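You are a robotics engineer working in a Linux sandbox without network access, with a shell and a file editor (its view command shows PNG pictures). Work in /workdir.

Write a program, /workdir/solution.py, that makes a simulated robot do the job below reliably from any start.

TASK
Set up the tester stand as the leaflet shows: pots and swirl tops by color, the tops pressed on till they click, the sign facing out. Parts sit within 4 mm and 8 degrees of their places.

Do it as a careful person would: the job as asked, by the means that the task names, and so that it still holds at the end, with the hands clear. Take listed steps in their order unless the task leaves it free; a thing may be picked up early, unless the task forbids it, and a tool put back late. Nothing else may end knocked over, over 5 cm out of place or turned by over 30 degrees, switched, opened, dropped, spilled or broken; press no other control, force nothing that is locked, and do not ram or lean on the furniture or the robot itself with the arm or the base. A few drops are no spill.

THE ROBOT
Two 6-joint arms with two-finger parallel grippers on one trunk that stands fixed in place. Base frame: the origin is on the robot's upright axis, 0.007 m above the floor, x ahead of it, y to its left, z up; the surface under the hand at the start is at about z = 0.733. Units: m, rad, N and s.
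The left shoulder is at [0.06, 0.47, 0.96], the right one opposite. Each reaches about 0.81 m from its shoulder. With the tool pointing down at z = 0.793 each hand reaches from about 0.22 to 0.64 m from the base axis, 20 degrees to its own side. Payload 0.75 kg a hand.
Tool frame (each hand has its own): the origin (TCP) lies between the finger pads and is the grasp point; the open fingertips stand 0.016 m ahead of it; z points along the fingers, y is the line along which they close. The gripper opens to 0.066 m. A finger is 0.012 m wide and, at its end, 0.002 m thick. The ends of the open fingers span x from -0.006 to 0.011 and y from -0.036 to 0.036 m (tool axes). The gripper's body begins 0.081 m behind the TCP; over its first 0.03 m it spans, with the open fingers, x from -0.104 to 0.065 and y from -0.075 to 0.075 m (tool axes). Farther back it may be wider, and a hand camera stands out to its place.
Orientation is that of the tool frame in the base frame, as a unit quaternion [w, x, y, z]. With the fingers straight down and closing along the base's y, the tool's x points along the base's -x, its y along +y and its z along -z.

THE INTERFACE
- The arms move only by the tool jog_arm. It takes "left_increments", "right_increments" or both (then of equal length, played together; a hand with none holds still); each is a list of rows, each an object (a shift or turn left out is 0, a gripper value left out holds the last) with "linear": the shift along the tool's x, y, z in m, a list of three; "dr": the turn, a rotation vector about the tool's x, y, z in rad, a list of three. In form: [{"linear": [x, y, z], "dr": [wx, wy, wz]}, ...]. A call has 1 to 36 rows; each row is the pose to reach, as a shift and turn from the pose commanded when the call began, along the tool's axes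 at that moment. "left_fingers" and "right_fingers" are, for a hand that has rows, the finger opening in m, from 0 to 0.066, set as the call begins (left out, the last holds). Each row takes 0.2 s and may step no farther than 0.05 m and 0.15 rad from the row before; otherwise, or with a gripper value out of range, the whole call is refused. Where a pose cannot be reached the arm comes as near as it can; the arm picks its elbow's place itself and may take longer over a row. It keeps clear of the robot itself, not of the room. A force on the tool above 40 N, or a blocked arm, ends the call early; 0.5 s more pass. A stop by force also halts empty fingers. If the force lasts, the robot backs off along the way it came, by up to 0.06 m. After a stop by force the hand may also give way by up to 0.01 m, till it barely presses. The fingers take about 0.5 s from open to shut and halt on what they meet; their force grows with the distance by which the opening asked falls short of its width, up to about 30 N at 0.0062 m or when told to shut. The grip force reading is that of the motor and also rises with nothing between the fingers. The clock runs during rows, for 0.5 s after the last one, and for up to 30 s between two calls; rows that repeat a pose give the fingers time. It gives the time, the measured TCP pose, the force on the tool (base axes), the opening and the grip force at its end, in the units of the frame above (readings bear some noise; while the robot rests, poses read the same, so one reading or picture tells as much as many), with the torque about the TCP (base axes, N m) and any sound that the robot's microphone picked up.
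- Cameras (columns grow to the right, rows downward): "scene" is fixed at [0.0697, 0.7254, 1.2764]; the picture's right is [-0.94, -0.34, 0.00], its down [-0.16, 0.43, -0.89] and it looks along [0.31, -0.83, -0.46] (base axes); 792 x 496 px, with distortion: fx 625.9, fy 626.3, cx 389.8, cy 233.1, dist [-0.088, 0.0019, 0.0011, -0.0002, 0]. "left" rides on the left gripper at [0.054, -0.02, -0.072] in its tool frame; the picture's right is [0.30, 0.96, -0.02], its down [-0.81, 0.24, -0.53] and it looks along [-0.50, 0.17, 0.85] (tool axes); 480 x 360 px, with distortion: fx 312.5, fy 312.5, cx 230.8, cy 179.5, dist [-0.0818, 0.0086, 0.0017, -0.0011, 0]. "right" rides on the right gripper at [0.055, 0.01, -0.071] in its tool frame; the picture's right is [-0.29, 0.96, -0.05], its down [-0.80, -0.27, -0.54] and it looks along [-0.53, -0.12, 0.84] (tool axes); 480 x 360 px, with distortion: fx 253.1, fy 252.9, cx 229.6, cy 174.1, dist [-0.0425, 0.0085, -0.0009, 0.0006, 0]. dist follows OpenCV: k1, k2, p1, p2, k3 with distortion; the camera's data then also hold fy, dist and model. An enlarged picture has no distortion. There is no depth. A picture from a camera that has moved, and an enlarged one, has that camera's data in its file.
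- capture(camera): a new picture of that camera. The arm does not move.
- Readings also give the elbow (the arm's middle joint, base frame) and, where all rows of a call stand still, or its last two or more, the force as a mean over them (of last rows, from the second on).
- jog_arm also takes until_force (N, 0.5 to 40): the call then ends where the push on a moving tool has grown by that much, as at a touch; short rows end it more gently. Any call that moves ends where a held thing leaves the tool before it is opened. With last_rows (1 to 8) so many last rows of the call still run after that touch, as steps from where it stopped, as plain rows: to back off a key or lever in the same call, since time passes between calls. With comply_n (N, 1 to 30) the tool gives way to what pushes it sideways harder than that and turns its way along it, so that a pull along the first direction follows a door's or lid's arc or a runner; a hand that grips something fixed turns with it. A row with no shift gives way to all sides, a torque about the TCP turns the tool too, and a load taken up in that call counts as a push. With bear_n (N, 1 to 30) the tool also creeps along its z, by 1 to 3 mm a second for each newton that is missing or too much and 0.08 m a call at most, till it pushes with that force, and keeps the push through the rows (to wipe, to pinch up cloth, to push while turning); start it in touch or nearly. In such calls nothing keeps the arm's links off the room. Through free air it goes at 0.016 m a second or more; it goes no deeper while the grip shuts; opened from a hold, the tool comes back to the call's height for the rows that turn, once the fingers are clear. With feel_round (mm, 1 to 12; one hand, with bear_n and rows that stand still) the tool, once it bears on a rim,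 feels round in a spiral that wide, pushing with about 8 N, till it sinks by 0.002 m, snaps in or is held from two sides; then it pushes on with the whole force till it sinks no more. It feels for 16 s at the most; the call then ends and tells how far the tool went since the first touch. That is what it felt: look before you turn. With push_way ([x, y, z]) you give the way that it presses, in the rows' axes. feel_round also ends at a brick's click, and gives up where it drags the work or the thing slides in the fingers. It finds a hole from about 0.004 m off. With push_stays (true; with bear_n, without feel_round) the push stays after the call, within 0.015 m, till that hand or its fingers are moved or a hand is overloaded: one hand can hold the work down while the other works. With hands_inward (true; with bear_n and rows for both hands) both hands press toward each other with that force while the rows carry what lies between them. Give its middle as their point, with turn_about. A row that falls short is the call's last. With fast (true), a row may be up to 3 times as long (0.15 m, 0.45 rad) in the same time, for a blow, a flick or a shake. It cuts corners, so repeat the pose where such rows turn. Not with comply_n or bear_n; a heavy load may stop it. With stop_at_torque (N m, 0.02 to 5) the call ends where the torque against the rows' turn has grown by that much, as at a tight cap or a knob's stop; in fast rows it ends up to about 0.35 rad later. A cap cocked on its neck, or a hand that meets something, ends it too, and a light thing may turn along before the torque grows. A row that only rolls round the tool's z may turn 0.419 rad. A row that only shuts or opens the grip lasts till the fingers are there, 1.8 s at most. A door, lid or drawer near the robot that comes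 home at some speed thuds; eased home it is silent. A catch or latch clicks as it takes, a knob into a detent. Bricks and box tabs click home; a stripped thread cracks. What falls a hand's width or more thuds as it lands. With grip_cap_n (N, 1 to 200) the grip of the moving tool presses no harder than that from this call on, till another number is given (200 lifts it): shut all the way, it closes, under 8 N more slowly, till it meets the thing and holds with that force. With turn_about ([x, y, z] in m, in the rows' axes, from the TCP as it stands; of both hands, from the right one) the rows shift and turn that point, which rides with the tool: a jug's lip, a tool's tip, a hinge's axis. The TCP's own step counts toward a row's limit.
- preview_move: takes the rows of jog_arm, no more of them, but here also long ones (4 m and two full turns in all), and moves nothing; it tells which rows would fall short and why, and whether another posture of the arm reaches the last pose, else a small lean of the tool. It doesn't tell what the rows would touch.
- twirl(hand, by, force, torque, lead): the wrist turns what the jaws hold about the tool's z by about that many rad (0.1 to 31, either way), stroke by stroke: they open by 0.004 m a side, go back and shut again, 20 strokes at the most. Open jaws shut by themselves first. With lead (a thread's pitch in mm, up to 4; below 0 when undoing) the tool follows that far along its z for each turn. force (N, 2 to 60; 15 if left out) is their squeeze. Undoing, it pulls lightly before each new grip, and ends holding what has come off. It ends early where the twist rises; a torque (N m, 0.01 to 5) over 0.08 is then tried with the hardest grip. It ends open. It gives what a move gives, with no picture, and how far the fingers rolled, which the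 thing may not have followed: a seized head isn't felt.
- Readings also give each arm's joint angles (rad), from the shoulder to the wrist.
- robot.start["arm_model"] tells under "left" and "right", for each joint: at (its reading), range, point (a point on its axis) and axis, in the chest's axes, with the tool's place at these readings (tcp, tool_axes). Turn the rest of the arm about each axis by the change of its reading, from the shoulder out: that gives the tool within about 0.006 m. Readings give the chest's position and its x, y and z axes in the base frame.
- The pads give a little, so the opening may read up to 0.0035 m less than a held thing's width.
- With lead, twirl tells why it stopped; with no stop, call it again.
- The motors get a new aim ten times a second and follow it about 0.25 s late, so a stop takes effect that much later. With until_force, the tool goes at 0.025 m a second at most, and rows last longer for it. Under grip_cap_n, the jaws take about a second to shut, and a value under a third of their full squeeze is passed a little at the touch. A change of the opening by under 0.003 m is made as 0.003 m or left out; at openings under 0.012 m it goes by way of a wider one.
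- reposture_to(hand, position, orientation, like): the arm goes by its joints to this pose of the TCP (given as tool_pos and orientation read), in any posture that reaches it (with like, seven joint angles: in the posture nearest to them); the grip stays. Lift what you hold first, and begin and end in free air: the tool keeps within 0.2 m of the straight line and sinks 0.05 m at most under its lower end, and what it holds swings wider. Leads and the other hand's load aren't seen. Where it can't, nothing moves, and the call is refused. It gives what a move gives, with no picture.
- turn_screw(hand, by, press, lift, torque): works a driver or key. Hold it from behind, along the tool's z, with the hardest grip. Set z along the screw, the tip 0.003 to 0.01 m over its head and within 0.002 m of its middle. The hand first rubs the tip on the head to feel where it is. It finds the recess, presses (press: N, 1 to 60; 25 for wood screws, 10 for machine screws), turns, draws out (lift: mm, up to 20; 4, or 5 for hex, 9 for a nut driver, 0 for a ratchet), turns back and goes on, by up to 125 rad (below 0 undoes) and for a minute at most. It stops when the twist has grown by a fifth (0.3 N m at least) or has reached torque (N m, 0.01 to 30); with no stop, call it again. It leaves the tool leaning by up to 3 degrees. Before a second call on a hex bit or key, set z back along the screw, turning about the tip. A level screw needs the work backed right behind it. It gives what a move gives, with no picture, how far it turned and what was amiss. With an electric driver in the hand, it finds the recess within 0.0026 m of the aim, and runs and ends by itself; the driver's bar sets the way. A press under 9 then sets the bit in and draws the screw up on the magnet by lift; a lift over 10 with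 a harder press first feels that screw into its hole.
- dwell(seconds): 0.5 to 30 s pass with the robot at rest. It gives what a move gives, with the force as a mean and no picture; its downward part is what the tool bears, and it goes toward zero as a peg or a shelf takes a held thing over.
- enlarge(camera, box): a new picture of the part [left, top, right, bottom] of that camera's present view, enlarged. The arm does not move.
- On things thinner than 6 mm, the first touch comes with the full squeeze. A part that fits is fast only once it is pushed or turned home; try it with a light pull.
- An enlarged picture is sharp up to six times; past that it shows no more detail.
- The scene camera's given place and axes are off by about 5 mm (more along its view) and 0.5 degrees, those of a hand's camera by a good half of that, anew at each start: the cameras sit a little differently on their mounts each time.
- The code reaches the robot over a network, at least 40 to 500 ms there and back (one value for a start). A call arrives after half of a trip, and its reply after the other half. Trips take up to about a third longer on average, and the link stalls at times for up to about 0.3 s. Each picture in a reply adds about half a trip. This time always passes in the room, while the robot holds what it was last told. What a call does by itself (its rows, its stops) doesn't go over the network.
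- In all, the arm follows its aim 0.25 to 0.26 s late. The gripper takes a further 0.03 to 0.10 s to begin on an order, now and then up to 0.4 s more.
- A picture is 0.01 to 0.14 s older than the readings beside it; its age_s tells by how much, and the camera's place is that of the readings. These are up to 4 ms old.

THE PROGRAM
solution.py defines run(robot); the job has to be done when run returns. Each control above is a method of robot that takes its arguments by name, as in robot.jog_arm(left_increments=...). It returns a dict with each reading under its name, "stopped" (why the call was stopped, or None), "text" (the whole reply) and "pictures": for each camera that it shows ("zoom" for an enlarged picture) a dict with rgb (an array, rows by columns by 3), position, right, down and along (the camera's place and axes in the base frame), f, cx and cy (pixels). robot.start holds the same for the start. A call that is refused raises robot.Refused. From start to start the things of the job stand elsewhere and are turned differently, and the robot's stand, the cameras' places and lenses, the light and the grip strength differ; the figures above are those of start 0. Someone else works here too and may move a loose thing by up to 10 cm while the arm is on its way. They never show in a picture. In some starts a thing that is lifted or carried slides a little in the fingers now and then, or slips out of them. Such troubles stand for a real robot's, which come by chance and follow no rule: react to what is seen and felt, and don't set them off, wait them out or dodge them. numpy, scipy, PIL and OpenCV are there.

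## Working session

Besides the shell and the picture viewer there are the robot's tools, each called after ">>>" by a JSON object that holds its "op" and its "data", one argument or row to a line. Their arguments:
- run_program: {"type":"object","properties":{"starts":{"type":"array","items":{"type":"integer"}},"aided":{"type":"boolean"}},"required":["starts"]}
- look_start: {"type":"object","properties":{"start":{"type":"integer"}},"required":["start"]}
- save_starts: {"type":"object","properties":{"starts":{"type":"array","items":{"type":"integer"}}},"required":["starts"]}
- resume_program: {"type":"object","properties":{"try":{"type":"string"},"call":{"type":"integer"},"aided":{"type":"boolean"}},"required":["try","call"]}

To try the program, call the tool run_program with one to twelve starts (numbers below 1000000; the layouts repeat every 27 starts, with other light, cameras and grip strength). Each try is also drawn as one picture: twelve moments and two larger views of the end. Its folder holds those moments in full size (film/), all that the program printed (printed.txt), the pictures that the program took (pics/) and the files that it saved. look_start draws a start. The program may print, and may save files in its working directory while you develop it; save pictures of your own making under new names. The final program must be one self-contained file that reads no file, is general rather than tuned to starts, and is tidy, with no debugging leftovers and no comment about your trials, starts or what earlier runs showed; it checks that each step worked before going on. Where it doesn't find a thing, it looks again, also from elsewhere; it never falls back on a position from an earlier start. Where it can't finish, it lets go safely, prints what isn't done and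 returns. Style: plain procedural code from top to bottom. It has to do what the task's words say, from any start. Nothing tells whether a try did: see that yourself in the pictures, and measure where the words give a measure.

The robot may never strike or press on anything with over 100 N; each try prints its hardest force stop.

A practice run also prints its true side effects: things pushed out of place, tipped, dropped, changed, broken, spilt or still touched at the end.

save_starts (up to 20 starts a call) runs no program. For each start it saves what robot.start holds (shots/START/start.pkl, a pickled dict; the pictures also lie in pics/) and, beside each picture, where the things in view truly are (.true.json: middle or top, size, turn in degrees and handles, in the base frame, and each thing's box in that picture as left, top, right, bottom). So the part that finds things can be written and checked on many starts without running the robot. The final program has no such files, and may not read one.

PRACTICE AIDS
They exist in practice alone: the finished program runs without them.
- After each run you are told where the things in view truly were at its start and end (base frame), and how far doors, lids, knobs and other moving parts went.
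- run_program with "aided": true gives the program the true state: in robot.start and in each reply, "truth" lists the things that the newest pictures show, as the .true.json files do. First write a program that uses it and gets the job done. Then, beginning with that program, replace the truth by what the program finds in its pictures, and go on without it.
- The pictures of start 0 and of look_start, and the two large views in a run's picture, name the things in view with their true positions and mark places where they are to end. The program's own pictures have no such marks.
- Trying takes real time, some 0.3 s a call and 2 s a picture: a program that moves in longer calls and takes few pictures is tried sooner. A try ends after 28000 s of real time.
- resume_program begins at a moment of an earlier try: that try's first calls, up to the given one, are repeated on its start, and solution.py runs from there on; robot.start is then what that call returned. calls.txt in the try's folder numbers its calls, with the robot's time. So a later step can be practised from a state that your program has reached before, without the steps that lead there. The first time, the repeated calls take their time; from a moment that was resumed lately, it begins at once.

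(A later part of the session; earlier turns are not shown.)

```bash
cd /workdir && wc -l src/* && cat tools/build.sh tools/ed.py tools/rep.sh
```

```text
   70 src/a_head.py
   77 src/b_arm.py
  133 src/c_move.py
   84 src/d_filter.py
  272 src/e_see.py
  118 src/f_plan.py
  237 src/g_find.py
  229 src/h_parts.py
  192 src/i_sign.py
   57 src/j_stand.py
   98 src/k_run.py
   49 src/z_debug.py
 1616 total
#!/bin/bash
# build.sh [final | experiment.py]
cd /workdir
if [ "$1" = final ]; then
  cat src/[a-y]_*.py | grep -v '# DEBUG' | sed -e :a -e '/^\n*$/{$d;N;ba' -e '}' > solution.py
else
  cat src/[a-z]_*.py $1 > solution.py
fi
python3 -m py_compile solution.py && wc -l solution.py
def sub(f,*pairs):
    s=open('/workdir/src/'+f).read()
    for a,b in zip(pairs[::2],pairs[1::2]):
        assert s.count(a)==1,(f,a,s.count(a))
        s=s.replace(a,b)
    open('/workdir/src/'+f,'w').write(s)
def cut(f,a,b,new):
    s=open('/workdir/src/'+f).read(); i=s.index(a); j=s.index(b,i) if b else len(s)
    open('/workdir/src/'+f,'w').write(s[:i]+new+s[j:])
#!/bin/bash
# rep.sh RUN : notable lines of each start
for d in /workdir/runs/$1_start*; do echo "== ${d##*/}"; grep -h -E "SETB|FAIL|pinch|plan sign|plan drag|found|check.*False|look.*False|stock" $d/out.txt | cut -c1-${2:-170} | head -${3:-30}; done
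```

```bash
cd /workdir && cat src/a_head.py src/b_arm.py src/c_move.py
```

```text
"""Sets up the lip balm tester stand: pots into their rings, tops pressed on, sign into its slot.

The hand cameras find the parts by fitting their outlines. One Kalman filter holds the poses of all
parts together with the table's height, the kit's size and the errors of the arms and cameras.
"""
import itertools

import cv2
import numpy as np
from scipy.spatial.transform import Rotation

HANDS = ("left", "right")
OTHER = {"left": "right", "right": "left"}
SIDE = {"left": 1, "right": -1}
UP = np.array([0.0, 0.0, 1.0])
EYE = np.eye(3)
MM = 0.001
NEVER = 1000.0  # the cost of what cannot be done

PINCH = np.array([3.5, 0, 14]) * MM  # where the fingertips hold a part, in the tool frame
STIFFNESS = np.array([43, 265, 227, 10.4, 37, 10.4])  # N m / rad, shoulder to wrist
WIDE = 66 * MM

COLOURS = ("red", "orange", "yellow", "green", "blue")  # the rings, from the left as seen from the front
HUES = np.radians([1, 25, 48, 125, -134])
HUE_WIDTHS = np.radians([14, 13, 15, 36, 40])
GREEN, DARK = 3, 5
POTS = [colour + " pot" for colour in COLOURS]
TOPS = [colour + " top" for colour in COLOURS]
PARTS = POTS + TOPS + ["sign"]

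# The kit in mm at its nominal size. Each thing's origin is the middle of its foot; the stand's front is -y.
PITCH, RING_Y, DECK, SHOULDER = 58, -8, 26, 20.3
SLOT_Y, SLOT_TOP = 43, 44
SIGN_WIDTH, SIGN_HEIGHT = 120, 105
RADIUS = 16.8

arms = {}
things = {}
world = {}


class Setback(Exception):
    """A step did not work out and may be tried again."""


def rot(vector):
    return Rotation.from_rotvec(vector).as_matrix()


def rotvec(matrix):
    return Rotation.from_matrix(matrix).as_rotvec()


def about(axis, angle):
    return rot(np.multiply.outer(angle, EYE[axis]))


def norm(vector):
    return np.linalg.norm(vector, axis=-1)


def heading(vector):
    return np.arctan2(vector[1], vector[0])


def kind(name):
    return name.split()[-1]


# ---------------------------------------------------------------- arm model

def forward(hand, q):
    """Pinch point, tool axes, joint points and joint axes at the joint angles q."""
    upper, fore, tool = arms[hand]["lengths"]
    point, R, points, axes = arms[hand]["shoulder"], EYE, [], []
    turns = rot(q[:, None] * EYE[[2, 1, 1, 2, 1, 2]])
    for axis, turn, length in zip((2, 1, 1, 2, 1, 2), turns, (0, upper, fore, 0, tool, 0)):
        points.append(point)
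        axes.append(R[:, axis])
        R = R @ turn
        point = point + length * R[:, 2]
    return point + R @ PINCH, R, np.array(points), np.array(axes)


def jacobian(hand, q, offset=(0, 0, 0)):
    p, R, points, axes = forward(hand, q)
    return np.vstack([np.cross(axes, p + R @ offset - points).T, axes.T])


def inverse(hand, p, R):
    """Joint angles for one pose or many; beyond reach the elbow comes out nearly straight."""
    upper, fore, tool = arms[hand]["lengths"]
    wrist = p - R @ (PINCH + tool * UP) - arms[hand]["shoulder"]
    waist = np.arctan2(wrist[..., 1], wrist[..., 0])
    elbow = np.arccos(np.clip((norm(wrist) ** 2 - upper ** 2 - fore ** 2) / (2 * upper * fore), -1, 0.99))
    shoulder = (np.arctan2(norm(wrist[..., :2]), wrist[..., 2])
                - np.arctan2(fore * np.sin(elbow), upper + fore * np.cos(elbow)))
    W = np.swapaxes(about(2, waist) @ about(1, shoulder + elbow), -1, -2) @ R
    roll = (np.arctan2(W[..., 1, 2], W[..., 0, 2]) + np.pi / 2) % np.pi - np.pi / 2
    W = about(2, -roll) @ W
    pitch = np.arctan2(W[..., 0, 2], W[..., 2, 2])
    spin = np.arctan2(W[..., 1, 0], W[..., 1, 1])
    return np.stack([waist, shoulder, elbow, roll, pitch, spin], -1)


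def joint_step(hand, q, shift, turn, damping=0.03, offset=(0, 0, 0)):
    """The joint change that makes the shift, and as much of the turn as comes cheaply."""
    weights = np.array([1, 1, 1, 0.04, 0.04, 0.04])
    J = jacobian(hand, q, offset) * weights[:, None]
    return np.linalg.solve(J.T @ J + damping ** 2 * np.eye(6), J.T @ (np.r_[shift, turn] * weights))


def set_up_arm(start, hand):
    model = {key: np.array(value) for key, value in start["arm_model"][hand].items()}
    real = norm(model["axis"]) > 0.5
    points, tcp = model["point"][real] + start["chest position"], model["tcp"] + start["chest position"]
    w, x, y, z = start[hand + "_orientation"]
    read = Rotation.from_quat([x, y, z, w]).as_matrix()
    R = rot(rotvec(min(model["tool_axes"], model["tool_axes"].T, key=lambda axes: np.abs(axes - read).sum())))
    arm = arms[hand] = {"shoulder": points[1], "lengths": norm(np.diff([*points[[1, 2, 4]], tcp], axis=0))}
    q = inverse(hand, tcp + R @ PINCH, R)
    arm["signs"] = np.sign(np.sum(forward(hand, q)[3] * model["axis"][real], axis=1))
    arm["zero"] = q - arm["signs"] * model["at"][real]
    arm["limits"] = np.sort(arm["zero"] + arm["signs"] * model["range"][real].T, axis=0)
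    arm.update(command=q, in_step=False, holds=None, heard="")
    read_arm(start, hand)


def read_arm(reply, hand):
    arm = arms[hand]
    q = arm["zero"] + arm["signs"] * np.delete(reply[hand + "_joint angles"], 2)
    p, R, _, _ = forward(hand, q)
    arm["reading"] = q + joint_step(hand, q, reply[hand + "_tool_pos"] + R @ PINCH - p, np.zeros(3), 0.1)
    arm["opening"] = reply[hand + "_opening"]
    arm["force"] = np.array(reply[hand + "_wrist_force"])


def joints(hand):
    """The true joint angles: the readings with their estimated offsets."""
    return arms[hand]["reading"] + value(hand + " joints")


def tool(hand):
    return forward(hand, joints(hand))[:2]


# ---------------------------------------------------------------- motion

def play(hand, path, fingers=None):
    """Commands a list of true joint angles, one a row."""
    arm = arms[hand]
    low, high = arm["limits"] + [[0.002, 0.002, 0.25, 0.002, 0.002, 0.002], [-0.002] * 6]
    for first in range(0, len(path), 36):
        rows = np.clip(path[first:first + 36] - value(hand + " joints"), low, high)
        p0, R0, _, _ = forward(hand, arm["command"])
        order = {hand + "_increments": [
            {"linear": (R0.T @ (p - R @ PINCH - p0) + PINCH).tolist(), "dr": rotvec(R0.T @ R).tolist()}
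            for p, R, _, _ in (forward(hand, q) for q in rows)]}
        if fingers is not None:
            order[hand + "_fingers"] = float(fingers)
        reply = world["robot"].jog_arm(**order)
        for each in HANDS:
            read_arm(reply, each)
        arm["command"] = rows[-1]
        arm["heard"] += str(reply.get("heard") or "")
        log_play(hand, reply)  # DEBUG
        if reply["stopped"]:
            arm.update(command=arm["reading"], in_step=False)
            raise Setback(f"the {hand} arm was stopped: {reply['stopped']}")


def fall_in_step(hand):
    """Rows count from the last command, which a stop shifts; this sets it anew. The hand must be in free air."""
    arm = arms[hand]
    q = np.clip(arm["reading"], *(arm["limits"] + [[0.02], [-0.02]]))
    p, R, _, _ = forward(hand, q)
    reply = world["robot"].reposture_to(
        hand=hand, position=(p - R @ PINCH).tolist(), orientation=np.roll(Rotation.from_matrix(R).as_quat(), 1).tolist(),
        like=np.insert((q - arm["zero"]) * arm["signs"], 2, 0).tolist())
    read_arm(reply, hand)
    arm.update(command=q, in_step=True)
    log_play(hand, reply)  # DEBUG


def commanded(hand):
    return arms[hand]["command"] + value(hand + " joints")


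def usual_lag(hand, q):
    """How far the command must lead each joint against friction, as its angle falls (row 0) and grows (row 1)."""
    reach = norm((forward(hand, q)[2][4] - arms[hand]["shoulder"])[:2])
    return np.array([[-4, -70 * reach, -14, -3, -7, -5], [4, -15 * reach, -1, 3, 2, 5]]) / 1000


def lead(lag, way):
    return lag.mean(axis=0) + np.clip(way, -1, 1) * (lag[1] - lag[0]) / 2


def line(hand, q0, q1, step):
    """Joint angles from q0 to q1 with the pinch point on a straight line."""
    p0, p1 = forward(hand, q0)[0], forward(hand, q1)[0]
    fine = []
    for share in np.linspace(0, 1, 3 + int(np.abs(q1 - q0).max() / 0.08)):
        q = q0 + share * (q1 - q0)
        R = forward(hand, q)[1]
        for _ in range(2):
            p, now, _, _ = forward(hand, q)
            q = q + joint_step(hand, q, p0 + share * (p1 - p0) - p, rotvec(R @ now.T))
        fine.append(q)
    places, axes = zip(*(forward(hand, q)[:2] for q in fine))
    turns = [norm(rotvec(a.T @ b)) for a, b in zip(axes, axes[1:])]
    rows = np.r_[0, np.cumsum(np.max([norm(np.diff(places, axis=0)) / step, np.array(turns) / 0.1,
                                      np.abs(np.diff(fine, axis=0)).max(axis=1) / 0.16], axis=0))]
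    marks = np.linspace(0, rows[-1], int(rows[-1] + 1.99))[1:]
    return list(np.array([np.interp(marks, rows, column) for column in np.array(fine).T]).T)


def route(hand, poses, step):
    path = [joints(hand)]
    for p, R in poses:
        path += line(hand, path[-1], inverse(hand, p, R), step)
    return path


def steps(hand, path, size):
    """The path from the last command on, with rows put in so that none turns the tool or a joint too far."""
    rows = [commanded(hand)]
    for q in path:
        (p0, R0, _, _), (p1, R1, _, _) = forward(hand, rows[-1]), forward(hand, q)
        length = max(norm(rotvec(R0.T @ R1)), np.abs(q - rows[-1]).max() * 0.7, norm(p1 - p0) * 3)
        rows += list(np.linspace(rows[-1], q, int(length / size) + 2)[1:])
    return rows[1:]


def follow(hand, path, fingers=None):
    path = [q + lead(usual_lag(hand, q), (q - last) / 0.003) for last, q in zip(path, path[1:] or path)]
    play(hand, steps(hand, path + path[-1:] * 2, 0.135), fingers)
    arms[hand]["lag"] = usual_lag(hand, joints(hand))


def move(hand, p, R, step=0.012):
    follow(hand, route(hand, [(p, R)], step))


def rise(hand, height):
    p, R = tool(hand)
    move(hand, p + height * UP, R)


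def servo(hand, p, R, across=MM, height=1.5 * MM, tries=12, sink=12 * MM, marks=np.zeros((1, 3))):
    """Steps toward the pose till the marks, which ride on the tool, are in place, and sinks only while they are
    roughly in line. What a step falls short by is learnt for the next."""
    lag = arms[hand]["lag"]
    for count in range(tries + 1):
        q, (here, axes) = joints(hand), tool(hand)
        errors = p - here + marks @ (R - axes).T
        error, aside = errors.mean(axis=0), norm(errors[:, :2]).max()
        there = aside < across and abs(error[2]) < height
        if there or count == tries or norm(arms[hand]["force"]) > 22:
            log(f"servo {'ok' if there else 'FAILED'} {count} {np.round(error * 1000, 1)} turn {np.round(np.degrees(rotvec(R @ axes.T)), 1)} F {arms[hand]['force']}")  # DEBUG
            return there
        error[2] = max(error[2], -sink, min(0, error[2] + 2 * (aside - across - MM)))
        step = joint_step(hand, q, error, rotvec(R @ axes.T), 0.02, marks.mean(axis=0))
        way = np.clip(step / 0.002, -1, 1)
        play(hand, steps(hand, [q + step + lead(lag, way)], 0.025))
        lag += np.clip(step - (joints(hand) - q), -0.012, 0.012) * (0.35 + 0.2 * np.array([-way, way]))


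def bear(hand, q, force):
    """Leans on what the hand touches at the joint angles q with this force, through the joints' springs."""
    torque = jacobian(hand, q)[:3].T @ force
    play(hand, steps(hand, [q + torque / STIFFNESS + lead(usual_lag(hand, q), torque)], 0.02))


def grip(hand, opening):
    q = joints(hand)
    play(hand, steps(hand, [q + lead(usual_lag(hand, q), 0)] * 4, 0.05), opening)
```

```bash
cd /workdir && cat src/d_filter.py src/e_see.py
```

```text
# ---------------------------------------------------------------- what is known, and how well

def value(name):
    return world["mean"][world["slots"][name]]


def scaled(millimetres):
    return np.multiply(millimetres, MM * value("size")[0])


def believe(name, mean, spread):
    """Starts the estimate of a group of states afresh."""
    if name not in world["slots"]:
        world["slots"][name] = slice(len(world["mean"]), len(world["mean"]) + len(spread))
        world.update(mean=np.pad(world["mean"], (0, len(spread))), cov=np.pad(world["cov"], (0, len(spread))))
    slot = world["slots"][name]
    world["mean"][slot] = mean
    world["cov"][slot] = world["cov"][:, slot] = 0
    doubt(name, spread)


def doubt(name, spread):
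    slot = world["slots"][name]
    world["cov"][slot, slot] += np.diag(np.square(spread))


def leeway(millimetres, degrees):
    return np.r_[np.ones(3) * millimetres * MM, np.ones(3) * np.radians(degrees)]


def put(name, on, p, R, slack, spread=None):
    """The thing now rides on another. It is known to within the spread, and may get moved by the slack."""
    p0, R0 = pose(on)
    things[name] = {"on": on, "axes": R0.T @ R, "slack": slack}
    believe(name, np.r_[R0.T @ (p - p0), 0, 0, 0], slack if spread is None else spread)


def frame(name, posture):
    """Place and axes in the base frame, and the twist that a unit of each state gives them."""
    twist = np.zeros((6, len(world["mean"])))
    if name == "table":
        twist[2, world["slots"][name]] = 1
        return value(name) * UP, EYE, twist
    if name in HANDS:
        p, R, points, axes = forward(name, posture[name]["reading"] + value(name + " joints"))
        twist[:, world["slots"][name + " joints"]] = np.c_[np.cross(points, axes), axes].T
        return p, R, twist
    p, R, twist = frame(things[name]["on"], posture)
    p = p + R @ value(name)[:3]
    twist[:, world["slots"][name]] = np.block([[R, np.cross(p, R.T).T], [0 * R, R]])
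    return p, R @ rot(value(name)[3:]) @ things[name]["axes"], twist


def pose(name, posture=arms):
    return frame(name, posture)[:2]


def seat(name, stand=None):
    """Where the part's foot belongs, and the stand's axes."""
    p, R = stand or pose("stand")
    if name == "sign":
        return p + R @ scaled([0, SLOT_Y, DECK]), R
    along = PITCH * (COLOURS.index(name.split()[0]) - 2)
    return p + R @ scaled([along, RING_Y, DECK + SHOULDER * (name in TOPS)]), R


def set_up(robot):
    for record in (arms, things, world):
        record.clear()
    world.update(robot=robot, mean=np.zeros(0), cov=np.zeros((0, 0)), slots={}, clutter=np.zeros((0, 3)),
                 lost={}, searches=[], pressed=set(), pulls=0, drags=0)
    believe("table", 0.74, [0.012])
    believe("size", 1, [0.05])
    for hand in HANDS:
        set_up_arm(robot.start, hand)
        believe(hand + " joints", 0, np.radians([0.6, 0.5, 0.6, 1.5, 1.2, 2.8]))
        p, R = tool(hand)
        lens, axes = camera_pose(robot.start["pictures"][hand])
        arms[hand]["mount"] = R.T @ (lens - p), R.T @ axes
        put(hand + " fingers", hand, p - R @ PINCH, R, leeway(0.3, 0))
        put(hand + " bracket", hand, lens, axes, leeway(2.5, 0.25))
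        put(hand + " camera", hand + " bracket", lens, axes, leeway(0.2, 0.06))


# ---------------------------------------------------------------- shapes

def lathe(profile, x=0, y=0):
    """Points on circles, each given as radius and height."""
    angles = np.linspace(0, 2 * np.pi, 40, endpoint=False)
    return np.vstack([np.c_[x + r * np.cos(angles), y + r * np.sin(angles), z + 0 * angles] for r, z in profile])


def grid(*ranges):
    return np.stack(np.meshgrid(*ranges, indexing="ij"), -1).reshape(-1, len(ranges)).astype(float)


def piece(colour, level, rough, *hulls):
    """What the convex hulls have in common: how strongly it is coloured (0 white, -1 unknown)
    and how true its outline is, in mm (0 leaves the outline out)."""
    return {"colour": colour, "level": level, "rough": rough * MM, "hulls": hulls}


def make_shapes():
    shapes = {"stand": [piece(0, -1, 0, grid([x - 13, x + 13], [SLOT_Y - 6, SLOT_Y + 6], [DECK, SLOT_TOP]))
                        for x in range(-52, 53, 26)],
              "sign": [piece(GREEN, level, rough, grid([-SIGN_WIDTH / 2, SIGN_WIDTH / 2], [y], [0, SIGN_HEIGHT]))
                       for y, level, rough in ((-1.6, 1, 0.5), (1.6, 0, 0))]}
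    for colour, (pot, top) in enumerate(zip(POTS, TOPS)):
        at = PITCH * (colour - 2), RING_Y
        shapes["stand"] += [piece(colour, 1, 0.4, lathe([(22.4, DECK), (22.4, DECK + 7)], *at)),
                            piece(colour, 0, 0.6, lathe([(18.1, DECK)], *at), lathe([(18.1, DECK + 7.1)], *at))]
        shapes[pot] = [piece(colour, 1, 0.4, lathe([(RADIUS, 0), (RADIUS, SHOULDER)])),
                       piece(colour, 1, 0.6, lathe([(13, SHOULDER), (13, 24.5)])),
                       piece(colour, 0, 0.4, lathe([(10.5, 24.8)]))]
        shapes[top] = [piece(colour, 1, 0.4, lathe([(RADIUS, 0), (RADIUS, 10)])),
                       piece(colour, 1, 1.5, lathe([(16.3, 10), (16.3, 14), (14, 18)])),
                       piece(colour, 0.6, 2.5, lathe([(14, 18), (11, 25), (2, 36)]))]
    return shapes


SHAPES = make_shapes()


def shape(name, posture):
    """The thing's pieces and the length of their unit."""
    if kind(name) != "fingers":
        return SHAPES.get(name, []), scaled(1)
    tip, waist = grid([-1.2, 8.7], [-0.1, 1.7], [16]), grid([-10.3, 14.3], [2.4, 13.2], [-10])
    root, base = grid([-16, 18], [3, 17], [-25]), grid([-24, 26], [4, 20], [-48])
    gap = np.array([0, posture[things[name]["on"]]["opening"] / MM / 2, 0])
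    return [piece(DARK, level, rough, (np.vstack(ends) + gap) * [1, side, 1]) for side in (-1, 1)
            for level, rough, *ends in ((1, 0.2, tip, waist), (1, 0, waist, root), (-1, 0, root, base))], MM


# ---------------------------------------------------------------- pictures

def camera_pose(picture):
    axes = np.transpose([picture["right"], picture["down"], picture["along"]])
    return np.array(picture["position"]), rot(rotvec(axes))


def grow(mask, pixels):
    return cv2.dilate(mask.astype(np.uint8), cv2.getStructuringElement(cv2.MORPH_ELLIPSE, (2 * pixels + 1,) * 2)) > 0


def develop(hand, picture):
    """Straightens and white-balances a picture and splits it into the kit's colours and the fingers' black."""
    lens, axes = camera_pose(picture)
    offset, mount = arms[hand]["mount"]
    p, R, _, _ = forward(hand, arms[hand]["reading"])
    step = joint_step(hand, arms[hand]["reading"], lens - axes @ mount.T @ offset - p, rotvec(axes @ mount.T @ R.T), 0.01)
    arms[hand]["reading"] = arms[hand]["reading"] + step
    K = np.array([[picture["f"], 0, picture["cx"]], [0, picture.get("fy", picture["f"]), picture["cy"]], [0, 0, 1]])
    rgb = cv2.undistort(picture["rgb"], K, np.array(picture.get("dist", [0] * 5), float)).astype(np.float32)
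    some = rgb[::4, ::4].reshape(-1, 3)
    rgb /= np.median(some[some.min(axis=1) >= np.percentile(some.min(axis=1), 70)], axis=0)
    red, green, blue = cv2.split(rgb)
    low, high = np.minimum.reduce([red, green, blue]), np.maximum.reduce([red, green, blue])
    a, b = red - (green + blue) / 2, 0.866 * (green - blue)
    chroma, hue = np.hypot(a, b), np.arctan2(cv2.GaussianBlur(b, (0, 0), 1), cv2.GaussianBlur(a, (0, 0), 1))
    off_hue = np.abs((hue - HUES[:, None, None] + np.pi) % (2 * np.pi) - np.pi) / HUE_WIDTHS[:, None, None]
    tints = np.clip(3 - 2 * off_hue, 0, 1) * chroma / (high + 0.25)
    black = cv2.morphologyEx(np.uint8((high < 0.3) & (chroma < 0.06)), cv2.MORPH_OPEN, np.ones((5, 5)))
    black = cv2.morphologyEx(black, cv2.MORPH_CLOSE, np.ones((45, 45))) & (high < 0.55) & (chroma < 0.09)  # with its sheen
    return {"camera": hand + " camera", "posture": {each: dict(arms[each]) for each in HANDS},
            "rgb": rgb,  # DEBUG
            "f": K.diagonal()[:2], "centre": K[:2, 2], "black": grow(black, 4), "nearest": off_hue.argmin(axis=0),
            "tints": np.float32([*tints, np.clip(0.5 - high, 0, 0.3)]), "shade": np.float32(chroma / 2 - low)}


def project(view, camera, points):
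    inside = (points - camera[0]) @ camera[1]
    return inside[..., :2] / np.maximum(inside[..., 2:], MM) * view["f"] + view["centre"], inside[..., 2]


def ground(view, pixel, height):
    """The point at this height over the table that the pixel shows."""
    lens, axes = pose(view["camera"], view["posture"])
    ray = axes @ np.r_[(pixel - view["centre"]) / view["f"], 1]
    return lens + ray * (value("table") + height - lens[2]) / min(ray[2], -0.01)


def pixels_at(image, pixels, outside):
    """The values of a picture of labels at these pixels."""
    u, v = np.moveaxis(np.round(pixels).astype(int), -1, 0)
    inside = (u >= 2) & (v >= 2) & (u < image.shape[1] - 2) & (v < image.shape[0] - 2)
    return np.where(inside, image[v * inside, u * inside], outside)


def draw(view):
    """The pieces of all known things as the picture should show them, and which of them each pixel shows."""
    camera, size = pose(view["camera"], view["posture"]), view["black"].shape[::-1]
    drawn = [dict(piece(0, 0, 0), name=None, distance=np.inf)]
    for name in things:
        pieces, unit = shape(name, view["posture"])
        p, R = pose(name, view["posture"]) if pieces else camera
        for each in pieces:
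            points = p + unit * np.array(each["hulls"]) @ R.T
            pixels, depth = project(view, camera, points)
            if depth.min() > 0.01 and (pixels[0].max(axis=0) > 0).all() and (pixels[0].min(axis=0) < size).all():
                corners = [cv2.convexHull(np.float32(hull), returnPoints=False)[:, 0] for hull in pixels]
                drawn.append(dict(each, name=name, distance=norm(points.mean(axis=(0, 1)) - camera[0]),
                                  hulls=[hull[index] for hull, index in zip(points, corners)],
                                  polygons=[np.float32(hull[index]) for hull, index in zip(pixels, corners)]))
    drawn.sort(key=lambda each: -each["distance"])
    labels = np.zeros(view["black"].shape, np.uint8)
    for label, each in enumerate(drawn[1:], 1):
        masks = [cv2.fillConvexPoly(0 * labels, np.int32(np.round(polygon * 8)), label, shift=3) for polygon in each["polygons"]]
        labels = np.maximum(labels, masks[0] & masks[-1])
    return drawn, labels


def correlate(seen, meant, clear, reach):
    """The best correlation of a template with the clear part of a picture, and the shift that gives it."""
    window = grow(meant > 0.2, 7)
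    x, y, w, h = cv2.boundingRect(np.uint8(window))

    def slide(image, template):
        image = np.pad(image, reach)[y:y + h + 2 * reach, x:x + w + 2 * reach]
        return cv2.matchTemplate(image, np.float32(template[y:y + h, x:x + w]), cv2.TM_CCORR)

    count, seen_sum, meant_sum = np.maximum(slide(clear, window), 1), slide(clear * seen, window), slide(clear, meant)
    seen_spread = slide(clear * seen ** 2, window) - seen_sum ** 2 / count + 0.0003 * count
    meant_spread = slide(clear, meant ** 2) - meant_sum ** 2 / count + 0.02 * np.sum(clear * meant ** 2)
    scores = (slide(clear * seen, meant) - seen_sum * meant_sum / count) / np.sqrt(np.abs(seen_spread * meant_spread))
    far = np.linspace(-1, 1, 2 * reach + 1) ** 2
    _, score, _, best = cv2.minMaxLoc(scores - 0.1 * (far + far[:, None]))
    return score, np.array(best) - reach


def match(view, name, radius=0.025):
    """For each colour of the thing and of what rides on it: how well the picture shows it near its believed
    place (up to 1), the shift in pixels at which it does, and the area in view, in square metres."""
    drawn, labels = draw(view)
    level, colour = (np.array([each[key] for each in drawn], np.float32)[labels] for key in ("level", "colour"))
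    mine = [each["level"] > 0 and name in (each["name"], things[each["name"]]["on"]) for each in drawn]
    own = np.array(mine)[labels]
    clear = ~grow((level != 0) & ~own, 2) & ~(view["black"] & (kind(name) != "fingers"))
    scores, shifts, areas = np.zeros(DARK + 1), np.zeros((DARK + 1, 2)), np.full(DARK + 1, 1e-12)
    for each, distance in {each["colour"]: each["distance"] for each in itertools.compress(drawn, mine)}.items():
        pixel, meant, seen = distance / view["f"][0], level * own * (colour == each), np.minimum(view["tints"][each], 0.4)
        zoom = min(1, pixel / (1.5 * MM))
        if np.sum(meant * clear) * zoom ** 2 < 25:
            continue
        if name == "sign":
            seen = cv2.morphologyEx(seen, cv2.MORPH_CLOSE, np.ones((int(0.012 / pixel) | 1,) * 2))
        seen, meant, mask = (cv2.resize(np.float32(image), None, fx=zoom, fy=zoom, interpolation=cv2.INTER_AREA)
                             for image in (seen, meant, clear))
        areas[each] = np.sum(mask * (meant > 0.3)) * (pixel / zoom) ** 2
        seen, meant = (cv2.GaussianBlur(image, (0, 0), 0.8) for image in (seen, meant))
        if meant.max() > 0.3:
            scores[each], shift = correlate(seen, meant, mask, int(radius * zoom / pixel) + 1)
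            shifts[each] = shift / zoom
    return scores, shifts, areas


def outline(view, name, showing):
    """Points on the outline of the colours that are showing, where it stands out against white:
    place, outward normal, colour, roughness."""
    drawn, labels = draw(view)
    rows = [np.zeros((0, 7))]
    for each in drawn:
        if each["name"] == name and each["rough"] and showing[each["colour"]]:
            for hull, polygon in zip(each["hulls"], each["polygons"]):
                sides = np.roll(polygon, -1, axis=0) - polygon
                run = np.r_[0, np.cumsum(norm(sides))]
                marks = np.arange(1, run[-1] - 0.5, max(3, run[-1] / 64))
                along = sides[np.searchsorted(run, marks, "right") - 1]
                normals = along[:, ::-1] * [1, -1] / norm(along)[:, None] * (1 if each["level"] else -1)
                points = np.transpose([np.interp(marks, run, np.r_[column, column[0]]) for column in hull.T])
                rows.append(np.c_[points, normals, np.tile([each["colour"], each["rough"]], (len(marks), 1))])
    rows = np.vstack(rows)
    pixels = project(view, pose(view["camera"], view["posture"]), rows[:, :3])[0]
    probes = pixels + np.multiply.outer([-2.5, -1.3, 1.6, 3], rows[:, 3:5])
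    shown = pixels_at(labels, probes, 0)
    own = np.array([each["name"] == name and each["level"] > 0 for each in drawn])
    white = np.array([each["level"] == 0 for each in drawn])
    hidden = pixels_at(view["black"] & (kind(name) != "fingers"), probes[1:], True).any(axis=0)
    rows = rows[own[shown[:2]].all(axis=0) & white[shown[2:]].all(axis=0) & ~hidden]
    return rows[:, :3], rows[:, 3:5], rows[:, 5].astype(int), rows[:, 6]


def edges(view, pixels, normals, colours, striped, reach):
    """How far out along each normal the colour really ends, and whether it does."""
    steps = np.arange(-reach - 4, reach + 4.1, 0.5)
    lines = np.float32(pixels[:, None] + steps[:, None] * normals[:, None])
    tint = sum(cv2.remap(view["tints"][each], lines, None, cv2.INTER_LINEAR) * (colours == each)[:, None]
               for each in set(colours))
    tint[striped] = np.maximum.accumulate(tint[striped, ::-1], axis=1)[:, ::-1]
    drop = (tint[:, 5:-11] - 1.6 * tint[:, 12:-4]) * (1 - 0.4 * np.abs(steps[8:-8]) / reach)
    offsets, between = steps[drop.argmax(axis=1) + 8], steps[1:] - 0.25
    slope = np.minimum(np.diff(cv2.remap(view["shade"], lines, None, cv2.INTER_LINEAR)), 0) ** 2 + 1e-9
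    for _ in range(3):
        weights = slope * np.clip(2.5 - np.abs(between - offsets[:, None]), 0, 1)
        offsets = weights @ between / weights.sum(axis=1)
    return offsets, drop.max(axis=1) > 0.06


def sight(view, name, may_move=False):
    """Fits the thing's outline to the picture and, if it fits, takes that into the filter."""
    scores, shifts, areas = match(view, name)
    note(view, name, score=np.average(scores, weights=areas))  # DEBUG
    if np.sum(scores > 0.55) < np.clip(np.sum(areas > 0.0002), 1, 2):
        return False
    believe("blur", -0.2, [0.3])
    before, firm = world["mean"], world["cov"].copy()
    doubt(name, things[name]["slack"])
    loose, fits = world["cov"], False
    for reach in (0, 8, 6, 4, 3, 3):
        points, normals, colours, rough = outline(view, name, scores > 0.5)
        if len(points) < 14:
            fits = False
            break
        lens, axes, camera_twist = frame(view["camera"], view["posture"])
        origin, _, twist = frame(name, view["posture"])
        pixels, depth = project(view, (lens, axes), points)
        sigma = np.hypot(1, rough * view["f"][0] / depth)
        if reach:
            reach = int(reach * max(1, 0.6 * MM * view["f"][0] / np.median(depth)))
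            miss, found = edges(view, pixels, normals, colours, rough > 2 * MM, reach)
            weights = found / (1 + (miss / np.maximum(0.6 * sigma, reach / 4)) ** 2) / sigma ** 2
            fits = np.average(found & (np.abs(miss) < 1.3 * sigma), weights=sigma ** -2) > 0.6
            note(view, name, pixels=pixels, normals=normals, miss=miss, found=found, sigma=sigma, points=points)  # DEBUG
        else:
            miss, weights = np.sum(normals * shifts[colours], axis=1), 0.05 / sigma ** 2
        slopes = np.c_[normals * view["f"], -np.sum(normals * (pixels - view["centre"]), axis=1)] @ axes.T / depth[:, None]
        growth = np.sum(slopes * (points - origin), axis=1) / value("size") * (name in SHAPES)
        G = np.c_[slopes, np.cross(points, slopes), growth, np.ones(len(points))]
        A = np.vstack([twist - camera_twist] + [np.eye(len(before))[world["slots"][key]] for key in ("size", "blur")])
        information, pull = G.T * weights @ G, G.T * weights @ (miss + G @ A @ (world["mean"] - before))
        gains = [cov @ A.T @ np.linalg.inv(np.eye(8) + information @ A @ cov @ A.T) for cov in (firm, loose)]
        world["mean"] = before + gains[1] @ pull
    world.update(mean=before, cov=firm)
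    if not fits:
        return False
    moved = bool(pull @ A @ (gains[1] - gains[0]) @ pull > 16)
    note(view, name, chi=pull @ A @ (gains[1] - gains[0]) @ pull)  # DEBUG
    if moved and not may_move:
        return False
    cov = (firm, loose)[moved]
    cov = cov - gains[moved] @ information @ A @ cov
    world.update(mean=before + gains[moved] @ pull, cov=(cov + cov.T) / 2)
    return True


def study(view, wanted):
    """Takes in the wanted things, and others that have kept their places; gives the names of those seen."""
    believe(view["camera"], 0, things[view["camera"]]["slack"])
    others = [name for name in SHAPES if name not in wanted and not is_seated(name)]
    return [name for name in [*wanted, *others] if name in things and sight(view, name, name in wanted)]


def snap(hand):
    return develop(hand, world["robot"].capture(camera=hand)["pictures"][hand])
```

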